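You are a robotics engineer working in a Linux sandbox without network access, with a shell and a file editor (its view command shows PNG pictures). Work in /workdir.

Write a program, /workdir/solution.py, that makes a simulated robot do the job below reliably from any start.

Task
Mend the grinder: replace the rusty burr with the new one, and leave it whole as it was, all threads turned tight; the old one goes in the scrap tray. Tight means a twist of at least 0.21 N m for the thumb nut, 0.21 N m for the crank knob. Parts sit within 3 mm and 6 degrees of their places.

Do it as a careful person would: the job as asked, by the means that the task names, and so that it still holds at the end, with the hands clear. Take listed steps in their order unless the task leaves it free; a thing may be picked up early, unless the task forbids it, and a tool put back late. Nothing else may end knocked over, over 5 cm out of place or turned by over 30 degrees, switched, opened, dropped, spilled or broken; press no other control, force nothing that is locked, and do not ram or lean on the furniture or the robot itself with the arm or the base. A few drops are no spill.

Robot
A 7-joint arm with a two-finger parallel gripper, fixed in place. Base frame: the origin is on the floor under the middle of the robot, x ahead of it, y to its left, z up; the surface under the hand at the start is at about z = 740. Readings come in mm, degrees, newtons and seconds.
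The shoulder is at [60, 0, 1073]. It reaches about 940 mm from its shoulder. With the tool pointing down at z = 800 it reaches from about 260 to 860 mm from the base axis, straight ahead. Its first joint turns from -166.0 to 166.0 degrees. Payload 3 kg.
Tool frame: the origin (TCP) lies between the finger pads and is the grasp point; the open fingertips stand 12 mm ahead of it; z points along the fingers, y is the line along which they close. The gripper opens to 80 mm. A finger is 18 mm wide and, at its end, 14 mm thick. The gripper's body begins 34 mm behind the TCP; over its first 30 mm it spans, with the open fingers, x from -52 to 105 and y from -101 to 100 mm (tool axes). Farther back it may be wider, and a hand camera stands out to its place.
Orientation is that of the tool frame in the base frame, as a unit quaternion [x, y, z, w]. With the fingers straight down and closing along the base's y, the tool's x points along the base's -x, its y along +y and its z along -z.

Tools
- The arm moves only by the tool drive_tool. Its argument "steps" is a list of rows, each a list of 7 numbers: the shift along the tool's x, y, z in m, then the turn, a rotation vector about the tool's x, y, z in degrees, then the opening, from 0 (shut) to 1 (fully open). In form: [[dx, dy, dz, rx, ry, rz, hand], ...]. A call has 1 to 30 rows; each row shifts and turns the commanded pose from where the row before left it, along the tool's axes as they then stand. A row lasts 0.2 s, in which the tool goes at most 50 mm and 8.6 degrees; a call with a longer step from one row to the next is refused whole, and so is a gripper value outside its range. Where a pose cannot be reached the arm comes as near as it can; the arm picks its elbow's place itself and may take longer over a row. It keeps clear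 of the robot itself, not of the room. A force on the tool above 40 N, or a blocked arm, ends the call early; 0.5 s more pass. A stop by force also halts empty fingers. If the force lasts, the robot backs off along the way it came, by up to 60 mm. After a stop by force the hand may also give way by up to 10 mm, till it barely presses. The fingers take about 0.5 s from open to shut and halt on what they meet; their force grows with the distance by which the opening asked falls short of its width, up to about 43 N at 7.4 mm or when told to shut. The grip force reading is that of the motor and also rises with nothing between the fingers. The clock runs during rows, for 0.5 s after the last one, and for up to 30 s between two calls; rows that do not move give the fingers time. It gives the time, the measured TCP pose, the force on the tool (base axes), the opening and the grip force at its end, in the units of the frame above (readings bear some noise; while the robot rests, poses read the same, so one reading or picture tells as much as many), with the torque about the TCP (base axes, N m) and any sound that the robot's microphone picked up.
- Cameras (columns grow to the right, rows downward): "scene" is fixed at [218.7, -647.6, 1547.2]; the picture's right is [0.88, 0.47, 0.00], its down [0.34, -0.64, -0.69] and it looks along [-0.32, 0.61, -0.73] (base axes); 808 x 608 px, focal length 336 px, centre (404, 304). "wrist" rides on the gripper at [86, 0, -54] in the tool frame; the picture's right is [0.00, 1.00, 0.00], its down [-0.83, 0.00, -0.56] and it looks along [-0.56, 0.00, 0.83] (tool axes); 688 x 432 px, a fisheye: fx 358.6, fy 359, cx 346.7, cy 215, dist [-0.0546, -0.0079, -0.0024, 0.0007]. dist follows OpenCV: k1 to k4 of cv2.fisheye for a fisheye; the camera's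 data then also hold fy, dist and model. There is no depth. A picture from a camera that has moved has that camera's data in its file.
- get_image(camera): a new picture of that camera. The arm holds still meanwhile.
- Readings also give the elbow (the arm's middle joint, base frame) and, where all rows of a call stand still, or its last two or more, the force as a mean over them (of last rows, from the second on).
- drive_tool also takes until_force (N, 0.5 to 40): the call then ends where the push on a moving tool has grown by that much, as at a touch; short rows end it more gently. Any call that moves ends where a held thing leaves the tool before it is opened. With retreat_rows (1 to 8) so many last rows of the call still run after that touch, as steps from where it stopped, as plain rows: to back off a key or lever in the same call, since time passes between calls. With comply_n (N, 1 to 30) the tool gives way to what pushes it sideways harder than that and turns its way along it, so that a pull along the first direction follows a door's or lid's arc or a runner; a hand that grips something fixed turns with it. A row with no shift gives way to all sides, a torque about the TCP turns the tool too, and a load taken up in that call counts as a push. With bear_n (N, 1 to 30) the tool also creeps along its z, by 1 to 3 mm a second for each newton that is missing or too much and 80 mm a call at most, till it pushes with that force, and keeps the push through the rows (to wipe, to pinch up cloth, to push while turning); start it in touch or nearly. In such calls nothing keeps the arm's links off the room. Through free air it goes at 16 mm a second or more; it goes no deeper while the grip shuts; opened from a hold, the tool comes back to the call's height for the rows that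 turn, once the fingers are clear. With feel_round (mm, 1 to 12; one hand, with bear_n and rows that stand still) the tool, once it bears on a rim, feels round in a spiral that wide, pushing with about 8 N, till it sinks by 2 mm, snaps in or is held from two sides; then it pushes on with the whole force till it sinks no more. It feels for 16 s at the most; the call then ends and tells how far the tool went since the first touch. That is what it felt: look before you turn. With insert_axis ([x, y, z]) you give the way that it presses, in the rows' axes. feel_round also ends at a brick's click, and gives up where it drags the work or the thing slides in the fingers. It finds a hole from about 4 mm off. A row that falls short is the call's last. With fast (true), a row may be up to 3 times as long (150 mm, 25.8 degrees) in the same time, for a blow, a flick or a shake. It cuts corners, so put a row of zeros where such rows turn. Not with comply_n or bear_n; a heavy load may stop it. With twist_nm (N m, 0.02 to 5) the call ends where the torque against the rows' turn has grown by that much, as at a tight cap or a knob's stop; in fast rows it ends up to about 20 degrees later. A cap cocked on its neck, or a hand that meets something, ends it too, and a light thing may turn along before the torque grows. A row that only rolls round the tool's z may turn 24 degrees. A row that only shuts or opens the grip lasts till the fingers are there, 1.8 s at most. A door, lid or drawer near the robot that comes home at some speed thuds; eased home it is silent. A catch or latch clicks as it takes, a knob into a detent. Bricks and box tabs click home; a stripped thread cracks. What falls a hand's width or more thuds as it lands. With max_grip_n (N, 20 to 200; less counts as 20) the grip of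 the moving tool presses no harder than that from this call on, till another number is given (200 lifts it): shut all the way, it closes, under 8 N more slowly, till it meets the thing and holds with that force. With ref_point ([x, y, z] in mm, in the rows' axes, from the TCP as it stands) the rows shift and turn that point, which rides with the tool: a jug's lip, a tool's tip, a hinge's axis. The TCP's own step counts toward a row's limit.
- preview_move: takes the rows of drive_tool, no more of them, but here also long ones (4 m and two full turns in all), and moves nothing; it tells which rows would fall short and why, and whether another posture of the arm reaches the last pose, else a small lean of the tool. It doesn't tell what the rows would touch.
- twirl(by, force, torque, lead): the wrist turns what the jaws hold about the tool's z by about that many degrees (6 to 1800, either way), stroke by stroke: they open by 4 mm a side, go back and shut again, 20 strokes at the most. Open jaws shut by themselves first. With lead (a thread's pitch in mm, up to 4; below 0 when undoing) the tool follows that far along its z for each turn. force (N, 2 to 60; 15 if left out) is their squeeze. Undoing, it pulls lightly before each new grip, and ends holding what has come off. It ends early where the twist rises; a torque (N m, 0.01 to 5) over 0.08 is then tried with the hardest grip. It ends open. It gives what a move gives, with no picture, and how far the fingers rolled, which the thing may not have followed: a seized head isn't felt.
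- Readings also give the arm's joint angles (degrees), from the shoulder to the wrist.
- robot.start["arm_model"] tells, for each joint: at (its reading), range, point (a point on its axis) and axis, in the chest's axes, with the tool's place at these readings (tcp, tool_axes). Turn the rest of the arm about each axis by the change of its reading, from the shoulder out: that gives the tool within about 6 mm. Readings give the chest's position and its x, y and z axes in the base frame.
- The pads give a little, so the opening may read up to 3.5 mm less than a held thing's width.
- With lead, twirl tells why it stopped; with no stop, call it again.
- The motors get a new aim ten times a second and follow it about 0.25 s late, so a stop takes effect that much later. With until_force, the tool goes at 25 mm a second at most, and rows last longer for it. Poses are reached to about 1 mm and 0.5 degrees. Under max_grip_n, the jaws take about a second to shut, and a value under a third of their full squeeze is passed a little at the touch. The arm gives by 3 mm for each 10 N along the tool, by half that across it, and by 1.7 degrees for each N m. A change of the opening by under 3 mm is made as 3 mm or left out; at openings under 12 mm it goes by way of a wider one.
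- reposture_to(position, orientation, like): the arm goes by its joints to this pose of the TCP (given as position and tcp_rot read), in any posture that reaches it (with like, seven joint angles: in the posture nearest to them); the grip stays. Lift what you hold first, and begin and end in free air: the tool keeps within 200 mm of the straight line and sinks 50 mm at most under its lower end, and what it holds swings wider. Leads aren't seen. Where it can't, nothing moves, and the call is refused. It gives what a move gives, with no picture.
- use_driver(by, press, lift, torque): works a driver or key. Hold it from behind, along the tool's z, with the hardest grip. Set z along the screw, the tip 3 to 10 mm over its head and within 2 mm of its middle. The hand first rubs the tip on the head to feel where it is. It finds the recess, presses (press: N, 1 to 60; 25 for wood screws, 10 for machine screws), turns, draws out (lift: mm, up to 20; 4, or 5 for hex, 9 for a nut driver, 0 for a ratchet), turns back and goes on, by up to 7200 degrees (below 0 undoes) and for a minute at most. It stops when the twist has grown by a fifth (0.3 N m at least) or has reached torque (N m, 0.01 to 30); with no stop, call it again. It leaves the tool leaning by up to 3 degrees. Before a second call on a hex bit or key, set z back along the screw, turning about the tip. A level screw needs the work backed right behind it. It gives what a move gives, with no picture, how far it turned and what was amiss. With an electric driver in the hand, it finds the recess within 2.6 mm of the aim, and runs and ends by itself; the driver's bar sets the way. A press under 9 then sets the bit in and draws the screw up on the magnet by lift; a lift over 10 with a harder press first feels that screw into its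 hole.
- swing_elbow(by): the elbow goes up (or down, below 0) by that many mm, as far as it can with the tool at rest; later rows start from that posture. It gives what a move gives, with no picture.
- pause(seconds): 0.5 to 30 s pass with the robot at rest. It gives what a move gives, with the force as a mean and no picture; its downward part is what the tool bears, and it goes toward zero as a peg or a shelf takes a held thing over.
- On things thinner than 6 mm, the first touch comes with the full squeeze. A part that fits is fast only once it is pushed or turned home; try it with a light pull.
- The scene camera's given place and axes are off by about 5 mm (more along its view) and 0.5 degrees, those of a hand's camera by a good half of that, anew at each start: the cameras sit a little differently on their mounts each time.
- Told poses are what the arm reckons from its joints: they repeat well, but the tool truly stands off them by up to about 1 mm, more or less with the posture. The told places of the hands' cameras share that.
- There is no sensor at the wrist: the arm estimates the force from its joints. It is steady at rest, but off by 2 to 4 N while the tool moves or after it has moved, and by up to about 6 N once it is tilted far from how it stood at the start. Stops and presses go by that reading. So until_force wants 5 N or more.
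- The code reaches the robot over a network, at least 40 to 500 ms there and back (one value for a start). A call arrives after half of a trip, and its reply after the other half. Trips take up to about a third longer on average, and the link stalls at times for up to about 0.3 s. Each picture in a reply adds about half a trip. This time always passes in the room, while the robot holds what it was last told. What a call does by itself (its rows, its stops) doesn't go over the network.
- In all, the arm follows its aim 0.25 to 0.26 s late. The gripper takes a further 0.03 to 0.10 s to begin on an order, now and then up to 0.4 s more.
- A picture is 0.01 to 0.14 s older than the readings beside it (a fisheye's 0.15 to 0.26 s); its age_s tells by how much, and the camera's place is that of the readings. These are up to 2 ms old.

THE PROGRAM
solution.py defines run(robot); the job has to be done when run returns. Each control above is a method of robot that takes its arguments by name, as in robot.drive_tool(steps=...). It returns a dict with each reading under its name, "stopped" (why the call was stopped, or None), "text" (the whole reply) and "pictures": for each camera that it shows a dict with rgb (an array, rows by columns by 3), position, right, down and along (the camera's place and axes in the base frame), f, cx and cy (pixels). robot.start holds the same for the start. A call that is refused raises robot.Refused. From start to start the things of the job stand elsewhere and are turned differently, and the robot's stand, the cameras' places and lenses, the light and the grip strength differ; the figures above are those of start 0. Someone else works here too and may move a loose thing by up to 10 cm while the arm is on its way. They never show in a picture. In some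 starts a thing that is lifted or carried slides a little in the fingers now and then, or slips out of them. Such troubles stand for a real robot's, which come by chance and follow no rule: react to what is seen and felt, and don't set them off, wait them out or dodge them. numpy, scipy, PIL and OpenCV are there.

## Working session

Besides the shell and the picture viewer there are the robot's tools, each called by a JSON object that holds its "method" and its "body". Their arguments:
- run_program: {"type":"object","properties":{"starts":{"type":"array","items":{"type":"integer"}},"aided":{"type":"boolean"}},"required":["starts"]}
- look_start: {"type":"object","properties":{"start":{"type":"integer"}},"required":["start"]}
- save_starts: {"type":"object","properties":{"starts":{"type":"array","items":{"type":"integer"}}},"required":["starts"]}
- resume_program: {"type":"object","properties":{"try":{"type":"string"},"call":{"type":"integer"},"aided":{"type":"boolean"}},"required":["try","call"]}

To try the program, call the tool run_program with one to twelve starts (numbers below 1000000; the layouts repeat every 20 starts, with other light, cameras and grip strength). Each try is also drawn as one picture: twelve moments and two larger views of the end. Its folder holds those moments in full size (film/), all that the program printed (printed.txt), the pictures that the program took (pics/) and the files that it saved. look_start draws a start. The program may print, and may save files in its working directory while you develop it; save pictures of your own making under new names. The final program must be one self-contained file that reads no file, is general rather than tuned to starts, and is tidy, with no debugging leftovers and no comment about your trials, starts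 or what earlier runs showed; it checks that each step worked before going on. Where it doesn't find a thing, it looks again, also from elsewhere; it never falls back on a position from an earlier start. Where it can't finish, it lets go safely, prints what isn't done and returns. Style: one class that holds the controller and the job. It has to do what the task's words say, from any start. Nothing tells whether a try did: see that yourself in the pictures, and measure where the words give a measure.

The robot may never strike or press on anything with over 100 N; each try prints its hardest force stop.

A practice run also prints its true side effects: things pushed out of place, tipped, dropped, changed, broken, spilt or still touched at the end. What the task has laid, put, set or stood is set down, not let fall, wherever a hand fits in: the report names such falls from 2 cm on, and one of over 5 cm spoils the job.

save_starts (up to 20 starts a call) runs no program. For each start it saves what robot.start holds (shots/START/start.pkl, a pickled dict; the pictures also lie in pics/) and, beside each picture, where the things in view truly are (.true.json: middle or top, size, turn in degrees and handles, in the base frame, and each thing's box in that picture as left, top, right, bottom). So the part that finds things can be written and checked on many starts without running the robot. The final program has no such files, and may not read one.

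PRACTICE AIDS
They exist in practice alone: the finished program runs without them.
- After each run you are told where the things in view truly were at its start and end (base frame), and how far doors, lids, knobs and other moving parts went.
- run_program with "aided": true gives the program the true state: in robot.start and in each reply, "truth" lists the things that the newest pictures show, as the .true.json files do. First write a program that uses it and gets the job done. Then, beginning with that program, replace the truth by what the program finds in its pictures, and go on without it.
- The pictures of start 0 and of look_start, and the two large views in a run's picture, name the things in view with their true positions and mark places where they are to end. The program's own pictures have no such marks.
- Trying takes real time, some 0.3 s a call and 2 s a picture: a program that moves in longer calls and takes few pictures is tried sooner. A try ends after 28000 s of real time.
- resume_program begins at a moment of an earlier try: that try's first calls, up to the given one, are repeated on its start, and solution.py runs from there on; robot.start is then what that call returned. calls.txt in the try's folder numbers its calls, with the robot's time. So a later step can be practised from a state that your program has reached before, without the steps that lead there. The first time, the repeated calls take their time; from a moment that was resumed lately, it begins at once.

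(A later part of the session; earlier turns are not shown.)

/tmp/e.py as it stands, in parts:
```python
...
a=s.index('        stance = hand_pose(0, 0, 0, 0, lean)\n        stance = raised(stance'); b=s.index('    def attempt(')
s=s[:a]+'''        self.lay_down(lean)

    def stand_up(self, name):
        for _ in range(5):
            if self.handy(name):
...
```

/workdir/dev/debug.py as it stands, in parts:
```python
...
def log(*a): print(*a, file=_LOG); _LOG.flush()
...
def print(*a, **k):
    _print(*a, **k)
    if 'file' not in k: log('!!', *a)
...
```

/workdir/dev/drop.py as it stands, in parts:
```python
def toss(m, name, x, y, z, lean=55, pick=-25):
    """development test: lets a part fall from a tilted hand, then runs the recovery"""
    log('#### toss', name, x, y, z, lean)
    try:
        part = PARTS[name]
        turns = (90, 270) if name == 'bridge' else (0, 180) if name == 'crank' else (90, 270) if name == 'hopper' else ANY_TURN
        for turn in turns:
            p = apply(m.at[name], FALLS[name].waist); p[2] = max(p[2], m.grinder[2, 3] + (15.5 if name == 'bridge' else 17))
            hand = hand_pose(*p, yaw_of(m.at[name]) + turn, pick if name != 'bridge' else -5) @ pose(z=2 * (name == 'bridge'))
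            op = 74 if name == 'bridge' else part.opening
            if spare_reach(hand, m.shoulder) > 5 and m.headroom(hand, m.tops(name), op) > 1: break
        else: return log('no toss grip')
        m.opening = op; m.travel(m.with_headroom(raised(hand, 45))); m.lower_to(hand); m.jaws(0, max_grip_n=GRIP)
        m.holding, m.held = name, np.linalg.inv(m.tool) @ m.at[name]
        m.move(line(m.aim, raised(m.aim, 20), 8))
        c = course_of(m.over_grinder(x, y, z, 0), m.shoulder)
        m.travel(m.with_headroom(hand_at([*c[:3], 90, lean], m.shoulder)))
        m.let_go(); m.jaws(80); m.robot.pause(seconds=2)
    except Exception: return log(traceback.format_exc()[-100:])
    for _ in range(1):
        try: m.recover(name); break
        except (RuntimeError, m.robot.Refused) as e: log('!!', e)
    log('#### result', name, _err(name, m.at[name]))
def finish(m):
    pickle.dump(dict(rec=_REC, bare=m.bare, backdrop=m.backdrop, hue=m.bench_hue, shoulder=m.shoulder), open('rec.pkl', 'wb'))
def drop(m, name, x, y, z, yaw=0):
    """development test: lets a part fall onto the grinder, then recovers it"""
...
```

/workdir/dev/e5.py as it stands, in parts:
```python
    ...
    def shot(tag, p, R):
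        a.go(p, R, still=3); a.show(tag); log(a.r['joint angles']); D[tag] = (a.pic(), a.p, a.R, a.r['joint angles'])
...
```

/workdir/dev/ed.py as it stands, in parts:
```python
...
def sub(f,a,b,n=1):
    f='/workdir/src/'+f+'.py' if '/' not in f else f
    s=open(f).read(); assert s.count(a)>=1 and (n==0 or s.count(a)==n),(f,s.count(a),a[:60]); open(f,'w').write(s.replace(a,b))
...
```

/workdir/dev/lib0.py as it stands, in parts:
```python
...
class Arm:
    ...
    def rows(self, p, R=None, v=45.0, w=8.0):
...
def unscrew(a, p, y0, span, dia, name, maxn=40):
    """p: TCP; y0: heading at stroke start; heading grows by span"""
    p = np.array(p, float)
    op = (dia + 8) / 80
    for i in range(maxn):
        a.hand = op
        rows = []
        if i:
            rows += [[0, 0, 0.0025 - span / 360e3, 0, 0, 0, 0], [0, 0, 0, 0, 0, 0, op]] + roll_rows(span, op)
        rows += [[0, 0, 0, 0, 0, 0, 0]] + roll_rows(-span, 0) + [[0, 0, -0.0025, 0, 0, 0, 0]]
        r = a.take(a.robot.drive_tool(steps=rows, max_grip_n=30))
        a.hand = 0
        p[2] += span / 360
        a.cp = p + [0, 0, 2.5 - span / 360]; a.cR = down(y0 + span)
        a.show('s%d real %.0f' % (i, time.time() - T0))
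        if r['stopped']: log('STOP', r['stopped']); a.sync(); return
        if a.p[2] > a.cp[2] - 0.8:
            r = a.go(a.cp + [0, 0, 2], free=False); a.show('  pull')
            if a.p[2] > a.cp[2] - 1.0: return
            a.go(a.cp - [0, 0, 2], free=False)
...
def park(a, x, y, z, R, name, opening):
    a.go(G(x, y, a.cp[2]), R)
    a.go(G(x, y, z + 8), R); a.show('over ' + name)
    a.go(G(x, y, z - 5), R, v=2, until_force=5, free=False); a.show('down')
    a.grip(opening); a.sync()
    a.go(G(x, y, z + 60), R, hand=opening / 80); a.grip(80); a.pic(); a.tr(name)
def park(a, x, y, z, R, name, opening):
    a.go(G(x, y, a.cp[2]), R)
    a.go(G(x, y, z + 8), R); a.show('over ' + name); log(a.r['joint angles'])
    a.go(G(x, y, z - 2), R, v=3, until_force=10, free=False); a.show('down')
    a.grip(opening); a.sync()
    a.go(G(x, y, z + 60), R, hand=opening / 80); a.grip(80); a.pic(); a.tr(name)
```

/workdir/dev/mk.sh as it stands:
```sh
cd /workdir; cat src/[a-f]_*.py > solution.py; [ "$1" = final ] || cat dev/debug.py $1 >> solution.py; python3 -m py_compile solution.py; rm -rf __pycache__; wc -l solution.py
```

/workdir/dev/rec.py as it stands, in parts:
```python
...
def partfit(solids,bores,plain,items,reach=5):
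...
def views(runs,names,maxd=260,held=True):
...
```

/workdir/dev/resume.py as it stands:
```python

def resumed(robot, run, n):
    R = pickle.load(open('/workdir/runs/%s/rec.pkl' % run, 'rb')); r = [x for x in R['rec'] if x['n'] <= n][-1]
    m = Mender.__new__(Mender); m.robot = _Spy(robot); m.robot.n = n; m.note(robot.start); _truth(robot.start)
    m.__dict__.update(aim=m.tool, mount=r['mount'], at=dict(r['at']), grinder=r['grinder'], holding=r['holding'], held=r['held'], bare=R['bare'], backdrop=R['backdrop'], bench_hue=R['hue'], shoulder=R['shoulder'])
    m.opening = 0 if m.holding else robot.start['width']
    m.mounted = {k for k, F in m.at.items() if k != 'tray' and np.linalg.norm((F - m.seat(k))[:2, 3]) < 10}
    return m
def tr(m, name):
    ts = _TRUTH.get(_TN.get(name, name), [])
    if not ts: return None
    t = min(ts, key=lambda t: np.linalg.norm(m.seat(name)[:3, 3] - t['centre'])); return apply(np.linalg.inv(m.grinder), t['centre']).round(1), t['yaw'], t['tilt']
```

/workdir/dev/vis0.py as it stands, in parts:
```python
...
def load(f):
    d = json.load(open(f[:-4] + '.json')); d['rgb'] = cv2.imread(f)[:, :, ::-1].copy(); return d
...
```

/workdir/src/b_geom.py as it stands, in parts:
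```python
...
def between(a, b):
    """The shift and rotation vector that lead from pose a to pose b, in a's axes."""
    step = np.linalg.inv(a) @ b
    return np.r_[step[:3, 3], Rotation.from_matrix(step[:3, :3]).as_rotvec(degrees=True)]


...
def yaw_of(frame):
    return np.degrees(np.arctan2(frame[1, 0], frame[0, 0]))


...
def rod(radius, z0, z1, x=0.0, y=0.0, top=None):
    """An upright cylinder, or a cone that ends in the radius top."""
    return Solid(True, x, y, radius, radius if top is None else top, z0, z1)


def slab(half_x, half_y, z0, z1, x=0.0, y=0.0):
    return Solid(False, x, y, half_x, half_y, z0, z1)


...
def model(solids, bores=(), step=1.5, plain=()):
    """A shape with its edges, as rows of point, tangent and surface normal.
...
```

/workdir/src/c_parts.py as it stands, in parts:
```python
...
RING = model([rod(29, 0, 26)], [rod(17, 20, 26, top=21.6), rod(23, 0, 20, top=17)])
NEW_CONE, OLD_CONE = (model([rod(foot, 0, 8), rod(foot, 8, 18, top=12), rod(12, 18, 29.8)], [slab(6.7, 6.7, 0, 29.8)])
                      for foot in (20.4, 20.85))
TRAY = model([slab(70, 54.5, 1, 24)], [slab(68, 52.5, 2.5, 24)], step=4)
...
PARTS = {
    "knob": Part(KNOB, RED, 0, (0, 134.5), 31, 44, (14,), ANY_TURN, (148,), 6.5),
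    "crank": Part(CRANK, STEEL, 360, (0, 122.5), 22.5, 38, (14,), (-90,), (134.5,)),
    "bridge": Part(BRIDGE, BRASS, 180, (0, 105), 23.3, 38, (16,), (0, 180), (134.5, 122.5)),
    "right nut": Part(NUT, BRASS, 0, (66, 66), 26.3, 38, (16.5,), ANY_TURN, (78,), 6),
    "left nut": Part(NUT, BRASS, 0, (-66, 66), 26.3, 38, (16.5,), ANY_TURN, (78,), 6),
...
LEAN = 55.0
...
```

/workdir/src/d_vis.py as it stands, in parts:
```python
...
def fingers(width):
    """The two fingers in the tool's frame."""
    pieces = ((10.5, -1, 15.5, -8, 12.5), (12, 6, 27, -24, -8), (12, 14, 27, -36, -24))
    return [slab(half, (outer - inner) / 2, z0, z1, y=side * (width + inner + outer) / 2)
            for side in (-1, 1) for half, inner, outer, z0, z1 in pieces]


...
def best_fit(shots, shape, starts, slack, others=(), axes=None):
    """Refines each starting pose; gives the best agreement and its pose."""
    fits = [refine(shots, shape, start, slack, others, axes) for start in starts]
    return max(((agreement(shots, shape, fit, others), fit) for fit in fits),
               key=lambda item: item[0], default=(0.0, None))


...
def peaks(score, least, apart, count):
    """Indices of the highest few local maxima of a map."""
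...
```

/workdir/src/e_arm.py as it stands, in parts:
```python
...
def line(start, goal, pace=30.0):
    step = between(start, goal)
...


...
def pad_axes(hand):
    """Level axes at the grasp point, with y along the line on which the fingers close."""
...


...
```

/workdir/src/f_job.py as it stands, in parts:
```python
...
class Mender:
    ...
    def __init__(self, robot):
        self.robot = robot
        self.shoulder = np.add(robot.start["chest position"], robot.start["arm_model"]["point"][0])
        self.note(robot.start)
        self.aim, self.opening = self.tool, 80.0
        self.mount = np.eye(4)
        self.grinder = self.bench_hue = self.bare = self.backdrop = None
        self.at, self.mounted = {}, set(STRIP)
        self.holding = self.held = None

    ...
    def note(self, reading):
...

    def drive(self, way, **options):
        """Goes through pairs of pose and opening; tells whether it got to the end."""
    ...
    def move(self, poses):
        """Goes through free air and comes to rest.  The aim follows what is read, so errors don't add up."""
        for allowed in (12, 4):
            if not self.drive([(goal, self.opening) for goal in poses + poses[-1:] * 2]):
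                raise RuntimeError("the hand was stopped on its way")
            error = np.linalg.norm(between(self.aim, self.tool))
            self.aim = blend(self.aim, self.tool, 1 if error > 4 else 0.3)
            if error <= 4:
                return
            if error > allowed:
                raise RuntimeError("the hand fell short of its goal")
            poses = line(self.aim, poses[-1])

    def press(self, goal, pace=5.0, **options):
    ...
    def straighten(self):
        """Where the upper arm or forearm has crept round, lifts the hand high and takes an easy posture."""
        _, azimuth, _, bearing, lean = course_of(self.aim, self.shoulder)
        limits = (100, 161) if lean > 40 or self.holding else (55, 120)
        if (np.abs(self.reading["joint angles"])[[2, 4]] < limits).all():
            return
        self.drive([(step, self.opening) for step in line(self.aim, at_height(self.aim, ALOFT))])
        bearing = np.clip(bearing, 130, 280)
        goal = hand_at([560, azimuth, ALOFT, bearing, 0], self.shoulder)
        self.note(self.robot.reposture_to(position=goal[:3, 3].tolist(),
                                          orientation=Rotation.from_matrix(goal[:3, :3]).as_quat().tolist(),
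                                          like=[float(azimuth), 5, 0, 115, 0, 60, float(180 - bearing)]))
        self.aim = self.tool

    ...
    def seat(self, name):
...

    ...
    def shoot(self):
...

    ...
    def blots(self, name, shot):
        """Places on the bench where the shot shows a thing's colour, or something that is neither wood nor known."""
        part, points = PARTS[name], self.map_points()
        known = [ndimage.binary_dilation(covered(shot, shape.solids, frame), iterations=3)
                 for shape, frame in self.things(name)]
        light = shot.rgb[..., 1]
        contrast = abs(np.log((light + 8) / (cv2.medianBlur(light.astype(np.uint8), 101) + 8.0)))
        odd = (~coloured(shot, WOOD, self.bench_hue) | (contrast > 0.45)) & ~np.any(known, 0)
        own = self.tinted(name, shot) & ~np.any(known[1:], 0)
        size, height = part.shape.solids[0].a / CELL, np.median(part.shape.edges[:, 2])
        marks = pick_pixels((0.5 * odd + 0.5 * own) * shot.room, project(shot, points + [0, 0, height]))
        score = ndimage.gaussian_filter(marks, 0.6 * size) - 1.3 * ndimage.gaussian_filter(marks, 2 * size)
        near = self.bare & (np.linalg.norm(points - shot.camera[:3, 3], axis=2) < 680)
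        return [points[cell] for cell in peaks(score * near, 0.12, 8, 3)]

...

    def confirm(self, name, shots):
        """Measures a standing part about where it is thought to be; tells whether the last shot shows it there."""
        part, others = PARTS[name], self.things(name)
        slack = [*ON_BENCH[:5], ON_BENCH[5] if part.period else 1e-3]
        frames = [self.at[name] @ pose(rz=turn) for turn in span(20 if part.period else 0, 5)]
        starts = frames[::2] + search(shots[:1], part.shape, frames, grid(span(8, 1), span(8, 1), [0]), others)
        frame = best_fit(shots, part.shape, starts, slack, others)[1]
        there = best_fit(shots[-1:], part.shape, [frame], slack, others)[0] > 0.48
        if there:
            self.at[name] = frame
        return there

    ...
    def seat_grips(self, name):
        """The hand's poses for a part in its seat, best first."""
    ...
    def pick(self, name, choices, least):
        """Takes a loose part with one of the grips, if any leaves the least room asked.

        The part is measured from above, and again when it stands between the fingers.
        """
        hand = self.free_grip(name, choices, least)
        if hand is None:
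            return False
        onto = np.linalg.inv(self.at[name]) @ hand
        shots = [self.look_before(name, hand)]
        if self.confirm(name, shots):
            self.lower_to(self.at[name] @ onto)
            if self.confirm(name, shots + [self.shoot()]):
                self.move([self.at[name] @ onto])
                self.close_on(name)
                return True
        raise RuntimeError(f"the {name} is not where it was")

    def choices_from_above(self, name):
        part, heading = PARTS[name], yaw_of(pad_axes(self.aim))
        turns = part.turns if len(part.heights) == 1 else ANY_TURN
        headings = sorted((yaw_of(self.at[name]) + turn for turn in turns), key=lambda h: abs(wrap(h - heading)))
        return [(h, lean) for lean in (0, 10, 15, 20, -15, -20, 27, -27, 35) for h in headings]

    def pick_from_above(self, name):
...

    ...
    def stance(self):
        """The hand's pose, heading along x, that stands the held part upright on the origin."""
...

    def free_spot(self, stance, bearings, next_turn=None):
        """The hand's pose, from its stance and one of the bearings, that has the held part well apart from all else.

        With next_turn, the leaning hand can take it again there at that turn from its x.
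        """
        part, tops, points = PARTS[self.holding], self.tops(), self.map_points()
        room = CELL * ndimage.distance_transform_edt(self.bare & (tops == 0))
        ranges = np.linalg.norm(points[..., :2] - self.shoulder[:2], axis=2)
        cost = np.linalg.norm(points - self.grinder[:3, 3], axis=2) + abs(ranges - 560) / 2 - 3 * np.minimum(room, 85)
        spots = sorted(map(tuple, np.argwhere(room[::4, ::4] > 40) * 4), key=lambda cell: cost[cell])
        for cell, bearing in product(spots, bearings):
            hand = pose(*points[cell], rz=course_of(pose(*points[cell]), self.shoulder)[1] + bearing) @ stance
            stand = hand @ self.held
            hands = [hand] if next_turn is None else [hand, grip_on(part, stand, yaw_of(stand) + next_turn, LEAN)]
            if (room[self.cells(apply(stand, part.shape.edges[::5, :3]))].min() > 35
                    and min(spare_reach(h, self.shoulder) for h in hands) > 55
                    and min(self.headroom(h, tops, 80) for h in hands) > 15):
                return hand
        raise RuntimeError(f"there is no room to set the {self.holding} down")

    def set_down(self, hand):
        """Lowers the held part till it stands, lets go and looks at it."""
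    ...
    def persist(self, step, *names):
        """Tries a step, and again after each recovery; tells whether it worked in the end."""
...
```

```bash
cd /workdir && cat dev/ed.py && cat > /tmp/p.py <<'E'
exec(open('dev/ed.py').read())
F='f_job'
sub(F,'''            rows = []
            for goal, opening in way[first:first + 30]:
                step = between(self.aim, goal)
                rows.append(np.round([*step[:3] / 1000, *step[3:], opening / 80], 7).tolist())
                self.aim, self.opening = goal, opening
            self.note(self.robot.drive_tool(steps=rows, **options))
            if self.reading["stopped"]:
                self.aim = self.tool
''','''            rows, aim = [], self.aim
            for goal, opening in way[first:first + 30]:
                step, aim = between(aim, goal), goal
                rows.append(np.round([*step[:3] / 1000, *step[3:], opening / 80], 7).tolist())
            self.note(self.robot.drive_tool(steps=rows, **options))
            self.aim, self.opening = self.tool if self.reading["stopped"] else aim, opening
''')
sub(F,'''        for allowed in (12, 4):
            if not self.drive([(goal, self.opening) for goal in poses + poses[-1:] * 2]):
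''','''        for way, allowed in ((poses, 12), (poses[-1:], 4)):
            if not self.drive([(goal, self.opening) for goal in line(self.aim, way[0]) + way[1:] + way[-1:] * 2]):
''')
sub(F,'''                raise RuntimeError("the hand fell short of its goal")
            poses = line(self.aim, poses[-1])
''','''                self.cramped = True
                raise RuntimeError("the hand fell short of its goal")
''')
sub(F,'''        self.aim, self.opening = self.tool, 80.0
''','''        self.aim, self.opening, self.cramped = self.tool, 80.0, False
''')
sub(F,'''        """Where the upper arm or forearm has crept round, lifts the hand high and takes an easy posture."""''',
'''        """Where the arm has crept round or fallen short, lifts the hand high and takes an easy posture."""''')
sub(F,'''        if (np.abs(self.reading["joint angles"])[[2, 4]] < limits).all():
            return
''','''        if not self.cramped and (np.abs(self.reading["joint angles"])[[2, 4]] < limits).all():
            return
        self.cramped = False
''')
sub(F,'''        near = self.bare & (np.linalg.norm(points - shot.camera[:3, 3], axis=2) < 680)
        return [points[cell] for cell in peaks(score * near, 0.12, 8, 3)]''','''        near = np.linalg.norm(points - shot.camera[:3, 3], axis=2) < 680
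        in_reach = np.linalg.norm(points - self.shoulder, axis=2) < 990
        return [points[cell] for cell in peaks(score * (self.bare & near & in_reach), 0.12, 8, 3)]''')
sub(F,'''    def confirm(self, name, shots):''','''    def confirm(self, name, shots, least=0.44):''')
sub(F,'''[frame], slack, others)[0] > 0.48''','''[frame], slack, others)[0] > least''')
sub(F,'''if self.confirm(name, shots + [self.shoot()]):''','''if self.confirm(name, shots + [self.shoot()], 0.25):''')
sub(F,'''        The part is measured from above, and again when it stands between the fingers.
''','''        The part is measured from above, and again between the fingers, where their shadow may hide much of it.
''')
sub(F,'''    def choices_from_above(self, name):''','''    def choices_from_above(self, name, leans=(0, 10, 15, 20, -15, -20, 27, -27, 35)):''')
sub(F,'''for lean in (0, 10, 15, 20, -15, -20, 27, -27, 35) for h in headings]''','''for lean in leans for h in headings]''')
sub(F,'''        part = PARTS[name]
        if len(part.heights) == 1:
            return self.pick_from_above(name)
        turn = yaw_of(pad_axes(self.seat_grips(name)[0])) - yaw_of(self.grinder)
        for _ in range(3):
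            if self.pick(name, [(yaw_of(self.at[name]) + turn + extra - 90, LEAN) for extra in part.turns], 10):
                return
            self.pick_from_above(name)
            offset = yaw_of(pad_axes(np.linalg.inv(self.held))) - turn
            self.set_down(self.free_spot(self.stance(), offset + np.array([45, 30, 65, 90, 120]), turn))
''','''        part, turn = PARTS[name], yaw_of(pad_axes(self.seat_grips(name)[0])) - yaw_of(self.grinder)
        for _ in range(3):
            if len(part.heights) == 1:
                if self.pick(name, self.choices_from_above(name, [0]), 1):
                    return
                self.pick_from_above(name)
                self.park(name)
            else:
                if self.pick(name, [(yaw_of(self.at[name]) + turn + extra - 90, LEAN) for extra in part.turns], 10):
                    return
                self.pick_from_above(name)
                offset = yaw_of(pad_axes(np.linalg.inv(self.held))) - turn
                self.set_down(self.free_spot(self.stance(), offset + np.array([45, 30, 65, 90, 120]), turn))
''')
E
python3 /tmp/p.py; sed -i 's/m.__dict__.update(aim=m.tool,/m.__dict__.update(cramped=False, aim=m.tool,/' dev/resume.py
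python3 - <<'E'
import json,glob,pickle,numpy as np
for d in sorted(glob.glob('/workdir/shots/*')):
    try: S=pickle.load(open(d+'/start.pkl','rb'))
    except Exception as e: print(d,e); continue
    sh=np.add(S['chest position'],S['arm_model']['point'][0]); o={}
    for f in glob.glob(d+'/pics/*.true.json')+glob.glob(d+'/*.true.json'):
        T=json.load(open(f)); T=T if isinstance(T,list) else T.get('things',T)
        for t in T:
            if t['name'] in('new burr','scrap tray'): o[t['name']]=round(np.linalg.norm(np.array(t.get('centre',t.get('top')))-sh))
    print(d[-3:],sh.round(),o,end='; ')
E
cat > /tmp/x.py <<'E'
def run(robot):
    p=np.array(robot.start['position'])
    best=min(((np.linalg.norm(r['tool'][:3,3]-p),k,r['n']) for k,n in (('033_start71',224),('033_start66',241),('033_start75',263),('033_start73',217)) for r in pickle.load(open('/workdir/runs/%s/rec.pkl'%k,'rb'))['rec'] if r['n']==n))
    m=resumed(robot,*best[1:]); log(best)
    try: log(m.persist(m.put_on,'new burr'), tr(m,'new burr'))
    except Exception: log(traceback.format_exc())
    finish(m)
E
sh dev/mk.sh "dev/resume.py dev/drop.py /tmp/x.py"
```

```text
import re
def sub(f,a,b,n=1):
    f='/workdir/src/'+f+'.py' if '/' not in f else f
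    s=open(f).read(); assert s.count(a)>=1 and (n==0 or s.count(a)==n),(f,s.count(a),a[:60]); open(f,'w').write(s.replace(a,b))
def put(f,code,old=None,after=None):
    """replace (or add) a def by name"""
    f='/workdir/src/'+f+'.py'; s=open(f).read(); code=code.strip('\n')
    def where(name):
        m=re.search(r'^( *)def %s\('%name,s,re.M); ind=m.group(1)
        e=re.compile(r'\n+(?= {0,%d}\S)|\n*\Z'%len(ind)).search(s,m.end()); return m.start(),e.start(),ind
    if after:
        a,b,ind=where(after); s=s[:b]+('\n\n' if ind else '\n\n\n')+code+s[b:]
    else:
        a,b,ind=where(old or re.search(r'def (\w+)\(',code).group(1))
        s=s[:a]+code+s[b:] if code else s[:a].rstrip('\n')+s[b:]
    open(f,'w').write(s)
s/0 [  60.    0. 1073.] {'new burr': 748, 'scrap tray': 834}; s/1 [  60.   -0. 1073.] {'new burr': 522, 'scrap tray': 588}; /10 [  60.    0. 1073.] {'new burr': 751, 'scrap tray': 667}; /11 [  60.    0. 1073.] {'new burr': 839, 'scrap tray': 709}; /12 [  60.    0. 1073.] {'new burr': 758, 'scrap tray': 656}; /13 [  60.    0. 1073.] {'new burr': 896, 'scrap tray': 798}; /14 [  60.   -0. 1073.] {'new burr': 781, 'scrap tray': 644}; /15 [  60.    0. 1073.] {'new burr': 554, 'scrap tray': 666}; /16 [  60.    0. 1073.] {'new burr': 827, 'scrap tray': 771}; /17 [  60.   -0. 1073.] {'new burr': 516, 'scrap tray': 678}; /18 [  60.    0. 1073.] {'new burr': 829, 'scrap tray': 725}; /19 [  60.    0. 1073.] {'new burr': 751, 'scrap tray': 637}; s/2 [  60.    0. 1073.] {'new burr': 632, 'scrap tray': 721}; s/3 [  60.   -0. 1073.] {'new burr': 721, 'scrap tray': 853}; s/4 [  60.   -0. 1073.] {'new burr': 844, 'scrap tray': 661}; s/5 [  60.   -0. 1073.] {'new burr': 496, 'scrap tray': 624}; s/6 [  60.    0. 1073.] {'new burr': 892, 'scrap tray': 737}; s/7 [  60.    0.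 1073.] {'new burr': 549, 'scrap tray': 632}; s/8 [  60.   -0. 1073.] {'new burr': 811, 'scrap tray': 644}; s/9 [  60.    0. 1073.] {'new burr': 777, 'scrap tray': 729}; 1599 solution.py
```

{"method": "resume_program", "body": {"try": "033_start71", "call": 224, "aided": true}}

```text
start 71: the program ran to its end; ended at 620 s after 27 calls; force stops 0; side effects: none; picture: runs/034_start71/film.png
truly, at the start (base frame, mm): new burr middle [792.0, 258.0, 755.0], turned 52.0 degrees; ring burr middle [515.0, 373.0, 787.0], turned -45.0 degrees; grinder hopper middle [515.0, 373.0, 822.0], turned -45.0 degrees; bearing bridge middle [515.0, 373.0, 854.0], turned -45.0 degrees; grinder crank middle [543.0, 401.0, 890.0], turned -45.0 degrees; thumb nut middle [468.0, 420.0, 814.0], turned -45.0 degrees; thumb nut middle [561.0, 327.0, 814.0], turned -45.0 degrees; crank knob middle [515.0, 373.0, 884.0], turned -45.0 degrees; scrap tray top [325.0, 569.0, 744.0], turned -169.0 degrees; scrap tray middle [325.0, 569.0, 752.0], turned -79.0 degrees
truly, at the end (base frame, mm): new burr middle [515.0, 374.0, 793.0], turned 46.0 degrees; ring burr middle [699.0, 416.0, 753.0], turned -36.0 degrees; grinder hopper middle [614.0, 76.0, 762.0], turned -16.0 degrees; bearing bridge middle [360.0, 331.0, 749.0], turned -36.0 degrees; grinder crank middle [453.0, 230.0, 768.0], turned -115.0 degrees; thumb nut middle [345.0, 430.0, 747.0], turned -155.0 degrees; thumb nut middle [670.0, 274.0, 747.0], turned -30.0 degrees; crank knob middle [587.0, 190.0, 750.0], turned -55.0 degrees; rusty burr middle [232.0, 402.0, 755.0], turned 17.0 degrees; scrap tray top [325.0, 569.0, 744.0], turned -169.0 degrees; leaflet middle [669.0, 612.0, 873.0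], turned -30.0 degrees; scrap tray middle [325.0, 569.0, 752.0], turned -79.0 degrees
```

{"method": "resume_program", "body": {"try": "033_start73", "call": 217, "aided": true}}

```text
start 73: the program ran to its end; ended at 737 s after 57 calls; force stops 0; side effects: none; picture: runs/035_start73/film.png
truly, at the start (base frame, mm): new burr middle [231.0, 820.0, 755.0], turned 149.0 degrees; ring burr middle [200.0, 678.0, 787.0], turned 0.0 degrees; grinder hopper middle [200.0, 678.0, 822.0], turned 0.0 degrees; bearing bridge middle [200.0, 678.0, 854.0], turned 0.0 degrees; grinder crank middle [200.0, 717.0, 890.0], turned 0.0 degrees; thumb nut middle [134.0, 678.0, 814.0], turned 0.0 degrees; thumb nut middle [266.0, 678.0, 814.0], turned 0.0 degrees; crank knob middle [200.0, 678.0, 884.0], turned 0.0 degrees; scrap tray top [-3.0, 724.0, 744.0], turned -51.0 degrees; scrap tray middle [-3.0, 724.0, 752.0], turned 39.0 degrees
truly, at the end (base frame, mm): new burr middle [200.0, 678.0, 793.0], turned 90.0 degrees; ring burr middle [41.0, 458.0, 753.0], turned 29.0 degrees; grinder hopper middle [300.0, 438.0, 762.0], turned -3.0 degrees; bearing bridge middle [340.0, 538.0, 749.0], turned -16.0 degrees; grinder crank middle [88.0, 562.0, 768.0], turned 54.0 degrees; thumb nut middle [-40.0, 539.0, 747.0], turned 33.0 degrees; thumb nut middle [380.0, 639.0, 747.0], turned 14.0 degrees; crank knob middle [220.0, 518.0, 750.0], turned -5.0 degrees; rusty burr middle [460.0, 558.0, 755.0], turned -9.0 degrees; scrap tray top [-3.0, 724.0, 744.0], turned -51.0 degrees; scrap tray middle [-3.0, 724.0, 752.0], turned 39.0 degrees; leaflet middle [186.0, 1022.0, 873.0], turned 1.0 degrees
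Trouble: the hand fell short of its goal.
```

{"method": "resume_program", "body": {"try": "033_start66", "call": 241, "aided": true}}

```text
start 66: the program ran to its end; ended at 656 s after 27 calls; force stops 0; side effects: none; picture: runs/036_start66/film.png
truly, at the start (base frame, mm): new burr middle [715.0, 514.0, 755.0], turned -6.0 degrees; ring burr middle [585.0, 444.0, 787.0], turned -45.0 degrees; grinder hopper middle [585.0, 444.0, 822.0], turned -45.0 degrees; bearing bridge middle [586.0, 444.0, 854.0], turned -45.0 degrees; grinder crank middle [613.0, 472.0, 890.0], turned -45.0 degrees; thumb nut middle [539.0, 491.0, 814.0], turned -45.0 degrees; thumb nut middle [632.0, 397.0, 814.0], turned -45.0 degrees; crank knob middle [585.0, 444.0, 884.0], turned -45.0 degrees; scrap tray top [333.0, 605.0, 744.0], turned -144.0 degrees
truly, at the end (base frame, mm): new burr middle [585.0, 444.0, 793.0], turned -133.0 degrees; ring burr middle [756.0, 359.0, 753.0], turned -23.0 degrees; grinder hopper middle [486.0, 204.0, 762.0], turned -44.0 degrees; grinder crank middle [418.0, 440.0, 768.0], turned 18.0 degrees; thumb nut middle [685.0, 289.0, 747.0], turned -31.0 degrees; rusty burr middle [643.0, 133.0, 755.0], turned -57.0 degrees; scrap tray top [333.0, 605.0, 744.0], turned -144.0 degrees; scrap tray middle [333.0, 605.0, 752.0], turned -54.0 degrees; leaflet middle [734.0, 749.0, 873.0], turned -43.0 degrees
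```

{"method": "resume_program", "body": {"try": "033_start75", "call": 263, "aided": true}}

```text
start 75: the program ran to its end; ended at 722 s after 27 calls; force stops 0; side effects: none; picture: runs/037_start75/film.png
truly, at the start (base frame, mm): new burr middle [486.0, 157.0, 755.0], turned 170.0 degrees; ring burr middle [515.0, 373.0, 787.0], turned -45.0 degrees; grinder hopper middle [515.0, 373.0, 822.0], turned -45.0 degrees; bearing bridge middle [515.0, 373.0, 854.0], turned -45.0 degrees; grinder crank middle [543.0, 401.0, 890.0], turned -45.0 degrees; thumb nut middle [468.0, 420.0, 814.0], turned -45.0 degrees; thumb nut middle [561.0, 327.0, 814.0], turned -45.0 degrees; crank knob middle [515.0, 373.0, 884.0], turned -45.0 degrees; scrap tray top [270.0, 544.0, 744.0], turned -156.0 degrees
truly, at the end (base frame, mm): new burr middle [515.0, 373.0, 793.0], turned 135.0 degrees; ring burr middle [741.0, 204.0, 753.0], turned -33.0 degrees; grinder hopper middle [629.0, 90.0, 762.0], turned -15.0 degrees; bearing bridge middle [317.0, 374.0, 749.0], turned -29.0 degrees; grinder crank middle [425.0, 260.0, 768.0], turned -110.0 degrees; thumb nut middle [685.0, 288.0, 747.0], turned 113.0 degrees; thumb nut middle [430.0, 542.0, 747.0], turned -147.0 degrees; crank knob middle [600.0, 204.0, 750.0], turned 70.0 degrees; rusty burr middle [461.0, 638.0, 755.0], turned -10.0 degrees; scrap tray top [270.0, 544.0, 744.0], turned -156.0 degrees; leaflet middle [813.0, 481.0, 873.0], turned -39.0 degrees; scrap tray middle [270.0, 544.0, 752.0], turned -66.0 degrees
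```

```bash
cd /workdir; for f in runs/03[4-7]_start*/log.txt; do echo $f; grep -v " press " $f | cut -c1-190; done; ls runs/034_start71/pics | head -30
```

```text
runs/034_start71/log.txt
(np.float64(0.3000000000000303), '033_start71', 224)
== persist put_on new burr #224 t=0 cpu=1
  #227 confirm new burr True [0.56 0.56 0.55 0.55 0.56 0.56 0.55 0.56 0.56] [278. 114.   0.] ERR [ 0.7 -0.5  0.1] yaw 49.4/52.0 tilt 0.0/0
  #231 confirm new burr True [0.43 0.44 0.44 0.44 0.43 0.44 0.44 0.44 0.33] [278. 114.   0.] ERR [ 0.3 -0.3  0.2] yaw 52.1/52.0 tilt 0.0/0
  #233 closed 23.0 41.6 [774.  19. 774.  47.  55.] [-3. 62. 24. 81. 69. 28. 57.]
  #235 hold [ 0.2  0.4 -0.   0. ] 0.58 w 23.0 ERR [-0.5  0.  -0.7] yaw 44.7/45.0 tilt 0.1/0
  #238 hold [ 0.  -0.1 -0.   0. ] 0.67 w 23.0 ERR [-0.3 -0.1 -0.2] yaw 45.2/45.0 tilt 0.1/0
  #251 seat new burr 0.55 [-0.  -0.7 -0.  -0.4 -1.3 -0. ] ERR [-0.7 -0.6  0.1] yaw -45.0/46.0 tilt 1.3/0
True (array([-0.3,  0.4, 52.9]), 46.0, 0)
runs/035_start73/log.txt
(np.float64(0.3000000000000682), '033_start73', 217)
== persist put_on new burr #217 t=0 cpu=1
!! Trouble: the hand fell short of its goal.
== recover new burr #220 t=612 cpu=1
== hunt new burr #221 t=613 cpu=1
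  #223 swing [50.1, 1.2, 6.4, 114.2, -0.2, 64.4, 50.0]
  spot new burr True [0.8  0.8  0.47 0.47 0.46 0.44] ERR [-0.1  0.2 -0.1] yaw 52.2/149.0 tilt 0.0/0
  #234 confirm new burr True [0.7  0.71 0.69 0.69 0.71 0.69 0.69 0.7  0.69] [ 30. 142.  -0.] ERR [-0.4  0.1 -0.2] yaw 59.4/149.0 tilt 0.0/0
  #238 confirm new burr True [0.63 0.65 0.64 0.65 0.63 0.65 0.64 0.64 0.57] [ 30. 142.   0.] ERR [-0.3 -0.2 -0.1] yaw 59.2/149.0 tilt 0.0/0
  #240 closed 23.1 36.3 [837.  78. 772. 371.  15.] [  62.   81.   37.   43.  -41.   50. -180.]
  #242 hold [-0.  -0.7 -0.5  0. ] 0.58 w 23.1 ERR [0.4 0.1 0.6] yaw -8.1/83.0 tilt 0.2/0
  #247 confirm new burr True [0.65 0.65 0.65 0.64 0.65 0.66 0.64 0.66 0.64] [ 279. -239.    0.] ERR [-0.2  0.2 -0.1] yaw -4.6/82.0 tilt 0.0/0
  #250 confirm new burr True [0.62 0.59 0.61 0.6  0.61 0.61 0.61 0.59 0.61] [ 279. -240.    0.] ERR [ 0.  -0.  -0.1] yaw -8.3/82.0 tilt 0.0/0
  #254 confirm new burr True [0.55 0.55 0.55 0.55 0.55 0.55 0.55 0.55 0.45] [ 279. -240.   -0.] ERR [ 0.2  0.  -0.2] yaw -10.1/82.0 tilt 0.0/0
  #256 closed 23.1 37.1 [603.  46. 774.  42.  55.] [ 27.  38.  14. 118. 110.  36.  24.]
  #258 hold [ 0.1  0.1 -0.   0. ] 0.55 w 22.9 ERR [ 0.1 -0.1 -0.2] yaw 1.5/92.0 tilt 0.2/0
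  #261 hold [ 0.1 -0.  -0.   0. ] 0.63 w 23.1 ERR [ 0.2 -0.2 -0.7] yaw 1.0/91.0 tilt 0.2/0
  #274 seat new burr 0.51 [-0.3  0.2 -0.   0.1  0.9 -0. ] ERR [ 0.2 -0.1 -0.2] yaw -0.0/90.0 tilt 0.9/0
True (array([-0.3,  0.2, 53.1]), 90.0, 0)
runs/036_start66/log.txt
(np.float64(0.10000000000002274), '033_start66', 241)
== persist put_on new burr #241 t=0 cpu=1
  #244 confirm new burr True [0.58 0.58 0.58 0.58 0.58 0.58 0.59 0.58 0.58] [-280. -220.   -0.] ERR [ 0.4 -0.7  0.3] yaw 12.5/-81.0 tilt 0.0/0
  #248 confirm new burr True [0.51 0.51 0.51 0.51 0.51 0.51 0.51 0.51 0.4 ] [-281. -220.   -0.] ERR [ 0.4 -0.6  0.3] yaw 8.4/-81.0 tilt 0.0/0
  #250 closed 23.0 44.1 [514.  70. 774.  43.  55.] [-13.  85.  72. 138.  54. -22.  31.]
  #252 hold [ 0.2  0.5 -0.   0. ] 0.50 w 23.0 ERR [ 0.9 -1.3  0.1] yaw -47.6/-134.0 tilt 0.4/0
  #255 hold [0. 0. 0. 0.] 0.61 w 23.0 ERR [ 0.8 -1.   0.1] yaw -43.8/-132.0 tilt 0.3/0
  #268 seat new burr 0.55 [-0.  -0.6 -0.   0.4  0.1 -0. ] ERR [ 1.  -1.5  0.3] yaw -45.1/-133.0 tilt 0.4/0
True (array([-1.8, -0.4, 52.7]), -133.0, 0)
runs/037_start75/log.txt
(np.float64(0.2449489742782691), '033_start75', 263)
== persist put_on new burr #263 t=0 cpu=1
  #266 confirm new burr True [0.6  0.6  0.59 0.59 0.6  0.6  0.6  0.6  0.6 ] [ 120. -180.   -0.] ERR [ 0.3 -0.   0.2] yaw 29.6/125.0 tilt 0.0/0
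  #270 confirm new burr True [0.5  0.5  0.5  0.49 0.5  0.5  0.5  0.49 0.39] [ 120. -180.   -0.] ERR [ 0.5 -0.1  0.2] yaw 35.5/125.0 tilt 0.0/0
  #272 closed 23.2 37.5 [439.  21. 774.  29.  55.] [  7.  23.   5. 149. 138.  48.   5.]
  #274 hold [0.2 0.3 0.  0. ] 0.60 w 23.2 ERR [-0.1 -0.2 -0.2] yaw 44.1/134.0 tilt 0.3/0
  #277 hold [ 0.  -0.1 -0.   0. ] 0.62 w 23.2 ERR [ 0.4 -0.3  0.5] yaw 45.5/135.0 tilt 0.2/0
  #290 seat new burr 0.52 [ 0.1 -0.1 -0.   0.2  0.5 -0. ] ERR [0.1 0.1 0.2] yaw -45.0/135.0 tilt 0.6/0
True (array([ 0.2, -0.3, 52.8]), 135.0, 0)
265_wrist.json
265_wrist.png
269_wrist.json
269_wrist.png
273_wrist.json
273_wrist.png
277_wrist.json
277_wrist.png
280_wrist.json
280_wrist.png
294_wrist.json
294_wrist.png
```

```bash
cd /workdir && cat > dev/g29.py <<'E'
exec(open('dev/rec.py').read())
np.set_printoptions(precision=2,suppress=True,linewidth=200)
V=views(['34.71','35.73','36.66','37.75'],['new burr'])
print(len(V))
def mk(foot=20.4,hub=12,h=29.8,b=6.7,fz=8): return [rod(foot, 0, fz), rod(foot, fz, 18, top=hub), rod(hub, 18, h)], [slab(b, b, 0, h)]
partfit(*mk(),(),V)
for kw in ({},dict(hub=12.15),dict(hub=12.15,b=6.55),dict(hub=12.25,b=6.55),dict(hub=12.15,b=6.45),dict(hub=12.15,b=6.55,foot=20.1),dict(hub=12.15,b=6.55,foot=20.7),dict(hub=12.15,b=6.55,h=30.2)):
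    sh=model(*mk(**kw)); a=np.array([best_fit([s],sh,[F],[4,4,.1,1e-3,1e-3,8],o)[0] for s,F,_,o in V]); print(kw,a.mean().round(3),np.sort(a)[:9])
E
python3 dev/g29.py
```

```text
25
rim r20.4 z0.0 @0,0                      n  158 sure 0.58 [-0.34  1.37]
rim r20.4 z8.0 @0,0                      n 3218 sure 0.58 [-0.33  0.91]
rim r12.0 z18.0 @0,0                     n  196 sure 0.62 [-0.44  1.3 ]
rim r12.0 z29.8 @0,0                     n 1051 sure 0.74 [0.21 0.95]
x 6.7 z0.0 @0,0                          n  233 sure 0.62 [ 0.16 -0.41]
y 6.7 z0.0 @0,0                          n  229 sure 0.54 [ 0.32 -1.76]
x 6.7 z29.8 @0,0                         n  287 sure 0.84 [-0.26  1.01]
y 6.7 z29.8 @0,0                         n  290 sure 0.82 [-0.27  1.22]
wall r20.4-20.4 z0.0-8.0 @0,0            n  103 sure 0.69 [-0.16  0.  ]
wall r12.0-12.0 z18.0-29.8 @0,0          n  297 sure 0.50 [-0.07 -0.  ]
{} 0.567 [0.32 0.37 0.4  0.46 0.49 0.52 0.53 0.56 0.56]
{'hub': 12.15} 0.6 [0.37 0.45 0.47 0.52 0.54 0.55 0.55 0.56 0.57]
{'hub': 12.15, 'b': 6.55} 0.606 [0.38 0.47 0.49 0.53 0.54 0.55 0.56 0.56 0.57]
{'hub': 12.25, 'b': 6.55} 0.611 [0.39 0.49 0.5  0.52 0.54 0.54 0.55 0.57 0.6 ]
{'hub': 12.15, 'b': 6.45} 0.602 [0.37 0.47 0.5  0.52 0.53 0.54 0.55 0.56 0.57]
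{'hub': 12.15, 'b': 6.55, 'foot': 20.1} 0.637 [0.37 0.48 0.48 0.52 0.55 0.55 0.62 0.63 0.64]
{'hub': 12.15, 'b': 6.55, 'foot': 20.7} 0.546 [0.37 0.41 0.41 0.43 0.44 0.45 0.46 0.48 0.51]
{'hub': 12.15, 'b': 6.55, 'h': 30.2} 0.605 [0.38 0.48 0.5  0.52 0.53 0.53 0.55 0.57 0.57]
```

```bash
cd /workdir && cat > /tmp/p.py <<'E'
exec(open('dev/ed.py').read())
sub('c_parts','''NEW_CONE, OLD_CONE = (model([rod(foot, 0, 8), rod(foot, 8, 18, top=12), rod(12, 18, 29.8)], [slab(6.7, 6.7, 0, 29.8)])
                      for foot in (20.4, 20.85))''','''NEW_CONE, OLD_CONE = (model([rod(foot, 0, 8), rod(foot, 8, 18, top=hub), rod(hub, 18, 29.8)],
                            [slab(bore, bore, 0, 29.8)]) for foot, hub, bore in ((20.2, 12.2, 6.55), (20.85, 12, 6.7)))''')
E
python3 /tmp/p.py; cat dev/g25.py; for r in 029 031 033; do python3 dev/g25.py $r | cut -c1-210; done
```

```text
exec(open('dev/rec.py').read())
import re
for pat in sys.argv[1:]:
  for f in sorted(glob.glob('runs/%s*/log.txt'%pat)):
    L=open(f).read().split('\n'); run=f[5:8]+'.'+f.split('start')[1].split('/')[0]
    for i,l in enumerate(L):
        if l.startswith('== persist'): step=l[11:].split('#')[0]
        if l.startswith('!! Trouble') and ('slipped' in l or 'tipped' in l or 'short' in l or 'where it' in l):
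            m=re.match(r'== recover (.*) #(\d+)',L[i+1])
            if not m: continue
            name,n=m.group(1),int(m.group(2)); R=[r for r in recs(run)['rec'] if r['n']>n]; G=np.linalg.inv(R[0]['grinder']); F0=R[0]['at'][name]
            r=next((r for r in R if not np.allclose(r['at'][name],F0)),None)
            print(run,step,'|',l[12:45],'| from',(G@F0)[:3,3].round(),'to',r and (G@r['at'][name])[:3,3].round(),r and 'tilt %.0f yaw %.0f calls %d'%(tilt_of(r['at'][name]),yaw_of(G@r['at'][name]),r['n']-n))
029.21 scrap rusty burr  | the tray is not where it was. | from [281.  21.  -0.] to [180. -39.   0.] tilt 0 yaw 1 calls 10
029.21 scrap rusty burr  | the tray is not where it was. | from [180. -40.  -0.] to [181. -39.   0.] tilt 0 yaw -164 calls 10
029.21 scrap rusty burr  | the tray is not where it was. | from [181. -39.  -0.] to [180. -40.   0.] tilt 0 yaw -145 calls 10
029.21 scrap rusty burr  | the tray is not where it was. | from [180. -40.  -1.] to [180. -39.  -0.] tilt 0 yaw -134 calls 10
029.23 put_on left nut  | the left nut slipped out of the f | from [ 219. -181.  116.] to [179. -39.  16.] tilt 102 yaw 58 calls 20
029.23 put_on bridge  | the bridge slipped out of the fin | from [ -80. -140.  155.] to [ -79. -140.    0.] tilt 0 yaw -174 calls 11
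029.23 scrap rusty burr  | the tray is not where it was. | from [ 100. -240.   -0.] to [  19. -160.    0.] tilt 0 yaw 105 calls 10
029.23 scrap rusty burr  | the tray is not where it was. | from [  20. -159.   -0.] to [  20. -160.    0.] tilt 0 yaw 102 calls 10
029.29 put_on crank  | the crank is not where it was. | from [   0. -160.    0.] to [   1. -160.    0.] tilt 0 yaw -78 calls 19
029.31 scrap rusty burr  | the tray is not where it was. | from [-220. -180.   -0.] to [180. -79.   0.] tilt 0 yaw 19 calls 10
029.31 scrap rusty burr  | the tray is not where it was. | from [180. -79.  -0.] to [180. -80.   0.] tilt 0 yaw -24 calls 10
029.31 scrap rusty burr  | the tray is not where it was. | from [181. -80.   0.] to [180. -80.   0.] tilt 0 yaw -70 calls 10
029.31 scrap rusty burr  | the tray is not where it was. | from [180. -80.  -0.] to [180. -79.   0.] tilt 0 yaw -115 calls 10
029.31 scrap rusty burr  | the tray is not where it was. | from [180. -79.   0.] to [180. -79.   0.] tilt 0 yaw -159 calls 10
029.33 put_on bridge  | the bridge is not where it was. | from [ 140. -139.   -0.] to [ 207. -201.    0.] tilt 0 yaw 163 calls 11
029.34 scrap rusty burr  | the tray is not where it was. | from [ -59. -241.   -0.] to [  21. -160.    0.] tilt 0 yaw -53 calls 10
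029.34 scrap rusty burr  | the tray is not where it was. | from [  20. -161.   -0.] to [  20. -160.    0.] tilt 0 yaw -173 calls 10
029.34 scrap rusty burr  | the tray is not where it was. | from [  20. -161.   -0.] to [  21. -160.    0.] tilt 0 yaw 66 calls 10
029.39 put_on new burr  | the new burr slipped out of the f | from [214.  57.  84.] to [207.  57.   0.] tilt 0 yaw 118 calls 19
031.46 put_on knob  | the knob is not where it was. | from [  19. -160.   -0.] to [  20. -159.    0.] tilt 0 yaw 47 calls 11
031.47 put_on new burr  | the new burr is not where it was. | from [  17. -193.    0.] to [  31. -129.    0.] tilt 0 yaw 64 calls 18
031.48 put_on new burr  | the new burr slipped out of the f | from [210.  75.  25.] to [197.  81.   0.] tilt 0 yaw 95 calls 11
031.48 put_on new burr  | the new burr slipped out of the f | from [160. 100.  76.] to [164. 101.   0.] tilt 0 yaw 29 calls 19
031.48 put_on new burr  | the new burr slipped out of the f | from [ 86.  61. 164.] to [169.  93.  12.] tilt 34 yaw -121 calls 39
031.50 take_off ring  | the ring slipped out of the finge | from [-1. -1. 54.] to [ 1.  0. 33.] tilt 1 yaw -0 calls 9
031.50 put_on left nut  | the left nut slipped out of the f | from [-21. 140. 116.] to [195.  62.  17.] tilt 103 yaw -22 calls 23
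031.50 put_on left nut  | the left nut slipped out of the f | from [202.  58.  70.] to [202.  58.   0.] tilt 0 yaw 46 calls 11
031.50 scrap rusty burr  | the hand fell short of its goal. | from [ 180. -220.   -0.] to [ 180. -220.    0.] tilt 0 yaw 96 calls 11
031.50 scrap rusty burr  | the rusty burr slipped out of the | from [ 179. -221.  101.] to [ 184. -219.    0.] tilt 0 yaw 107 calls 11
031.50 scrap rusty burr  | the rusty burr slipped out of the | from [ 183. -219.  114.] to [ 184. -217.    0.] tilt 0 yaw 114 calls 11
031.53 take_off crank  | the crank slipped out of the fing | from [ -80. -140.  109.] to [ -63. -219.    7.] tilt 36 yaw 22 calls 21
031.53 take_off hopper  | the hopper slipped out of the fin | from [  0.  -0. 125.] to None None
031.56 take_off right nut  | the right nut slipped out of the  | from [ 98. -16. 115.] to [67.  0. 70.] tilt 2 yaw -0 calls 124
031.56 put_on left nut  | the left nut slipped out of the f | from [  80. -240.   86.] to [ 102. -241.    3.] tilt 27 yaw -111 calls 24
031.56 put_on crank  | the crank tipped in the fingers. | from [ 140. -140.    0.] to [ 140. -139.    0.] tilt 0 yaw -14 calls 10
031.56 put_on crank  | the crank is not where it was. | from [ 141. -138.    0.] to [ 139. -143.    0.] tilt 0 yaw -13 calls 11
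031.56 put_on crank  | the crank slipped out of the fing | from [ 139. -144.  113.] to [ 136. -162.    0.] tilt 0 yaw -20 calls 11
031.57 scrap rusty burr  | the rusty burr slipped out of the | from [133.  38. 188.] to [157.  38.   0.] tilt 0 yaw 102 calls 11
033.65 take_off bridge  | the bridge slipped out of the fin | from [161. 120.  87.] to [169. 133.   0.] tilt 0 yaw 158 calls 12
033.65 put_on ring  | the ring slipped out of the finge | from [ -40. -141.   95.] to [ -30. -160.    0.] tilt 0 yaw 90 calls 12
033.65 scrap rusty burr  | the rusty burr slipped out of the | from [-203. -108.  115.] to [-180. -102.    0.] tilt 0 yaw 138 calls 11
033.66 put_on new burr  | the new burr is not where it was. | from [-281. -220.   -0.] to [-281. -220.    0.] tilt 0 yaw 54 calls 15
033.66 put_on new burr  | the new burr is not where it was. | from [-280. -220.   -0.] to [-281. -220.    0.] tilt 0 yaw 49 calls 13
033.66 put_on new burr  | the new burr is not where it was. | from [-280. -220.   -0.] to [-281. -220.    0.] tilt 0 yaw 49 calls 16
033.66 put_on new burr  | the new burr is not where it was. | from [-281. -220.    0.] to [-281. -220.    0.] tilt 0 yaw 54 calls 13
033.66 put_on new burr  | the new burr is not where it was. | from [-281. -220.    0.] to [-281. -220.    0.] tilt 0 yaw 47 calls 16
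033.69 put_on new burr  | the new burr slipped out of the f | from [141.  73. 131.] to [147.  90.   0.] tilt 0 yaw 51 calls 12
033.69 put_on left nut  | the left nut slipped out of the f | from [-72. -54. 111.] to [ -70. -235.   86.] tilt 167 yaw -0 calls 32
033.69 put_on left nut  | the left nut slipped out of the f | from [ -70. -235.   86.] to [ -39. -234.    0.] tilt 0 yaw -1 calls 11
033.69 put_on left nut  | the hand fell short of its goal. | from [-67.  -0.  72.] to [-68.   0.  72.] tilt 8 yaw -1 calls 13
033.69 put_on right nut  | the right nut is not where it was | from [221. -19.  -0.] to [154. -37.   0.] tilt 0 yaw 9 calls 12
033.71 put_on new burr  | the new burr is not where it was. | from [278. 114.   0.] to [278. 115.   0.] tilt 0 yaw 96 calls 12
033.71 put_on new burr  | the new burr is not where it was. | from [278. 114.   0.] to [278. 115.   0.] tilt 0 yaw 95 calls 12
033.71 put_on new burr  | the new burr is not where it was. | from [278. 114.   0.] to [278. 115.   0.] tilt 0 yaw 101 calls 12
033.71 put_on new burr  | the new burr is not where it was. | from [278. 115.   0.] to [278. 115.   0.] tilt 0 yaw 96 calls 12
033.71 put_on new burr  | the new burr is not where it was. | from [278. 114.   0.] to [278. 115.   0.] tilt 0 yaw 95 calls 12
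033.73 put_on new burr  | the hand fell short of its goal. | from [ 30. 142.   0.] to [-277.  383.   22.] tilt 109 yaw -170 calls 18
033.73 put_on new burr  | the hand fell short of its goal. | from [ 30. 142.   0.] to [-277.  383.   22.] tilt 109 yaw -170 calls 15
033.73 put_on new burr  | the new burr is not where it was. | from [ -61. -240.    0.] to [ -61. -240.    0.] tilt 0 yaw 52 calls 19
033.73 put_on new burr  | the new burr is not where it was. | from [ -61. -240.   -0.] to [ -61. -240.    0.] tilt 0 yaw 52 calls 15
033.75 take_off right nut  | the right nut slipped out of the  | from [66. -0. 91.] to [68. -0. 72.] tilt 7 yaw -1 calls 12
033.75 take_off rusty burr  | the rusty burr slipped out of the | from [-221.  160.   32.] to [-225.  150.    0.] tilt 0 yaw 123 calls 14
033.75 put_on new burr  | the new burr is not where it was. | from [ 120. -181.   -0.] to [ 120. -180.    0.] tilt 0 yaw 79 calls 13
033.75 put_on new burr  | the new burr is not where it was. | from [ 120. -180.   -0.] to [ 120. -180.    0.] tilt 0 yaw 80 calls 16
033.75 put_on new burr  | the new burr is not where it was. | from [ 120. -180.   -0.] to [ 120. -180.    0.] tilt 0 yaw 75 calls 13
033.75 put_on new burr  | the new burr is not where it was. | from [ 120. -180.   -0.] to [ 120. -180.    0.] tilt 0 yaw 82 calls 15
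033.75 put_on new burr  | the new burr is not where it was. | from [ 120. -180.   -0.] to [ 120. -180.    0.] tilt 0 yaw 77 calls 15
```

```bash
cd /workdir && cat > /tmp/p.py <<'E'
exec(open('dev/ed.py').read())
sub('f_job','''        ranges = np.linalg.norm(points[..., :2] - self.shoulder[:2], axis=2)
        cost = np.linalg.norm(points - self.grinder[:3, 3], axis=2) + abs(ranges - 560) / 2 - 3 * np.minimum(room, 85)
''','''        ranges, ways = (np.linalg.norm(points[..., :2] - origin[:2], axis=2)
                        for origin in (self.shoulder, self.seat(self.holding)[:, 3]))
        cost = ways + abs(ranges - 560) / 2 - 3 * np.minimum(room, 85)
''')
E
python3 /tmp/p.py
cat > /tmp/x.py <<'E'
def run(robot):
    m=resumed(robot,'031_start40',511)
    try:
        for name,cases in (('knob',[(0,0,160),(14,-10,175),(50,-40,175)]),('crank',[(0,0,160),(3,2,160),(15,-20,165),(40,-60,165,30)]),('bridge',[(2,1,160),(12,-8,165),(35,-30,165)])):
            if not m.persist(m.take_off,name): break
            if not all(drop(m,name,*c) for c in cases): break
    except Exception: log(traceback.format_exc())
    finish(m)
E
sh dev/mk.sh "dev/resume.py dev/drop.py /tmp/x.py"
```

```text
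1601 solution.py
```

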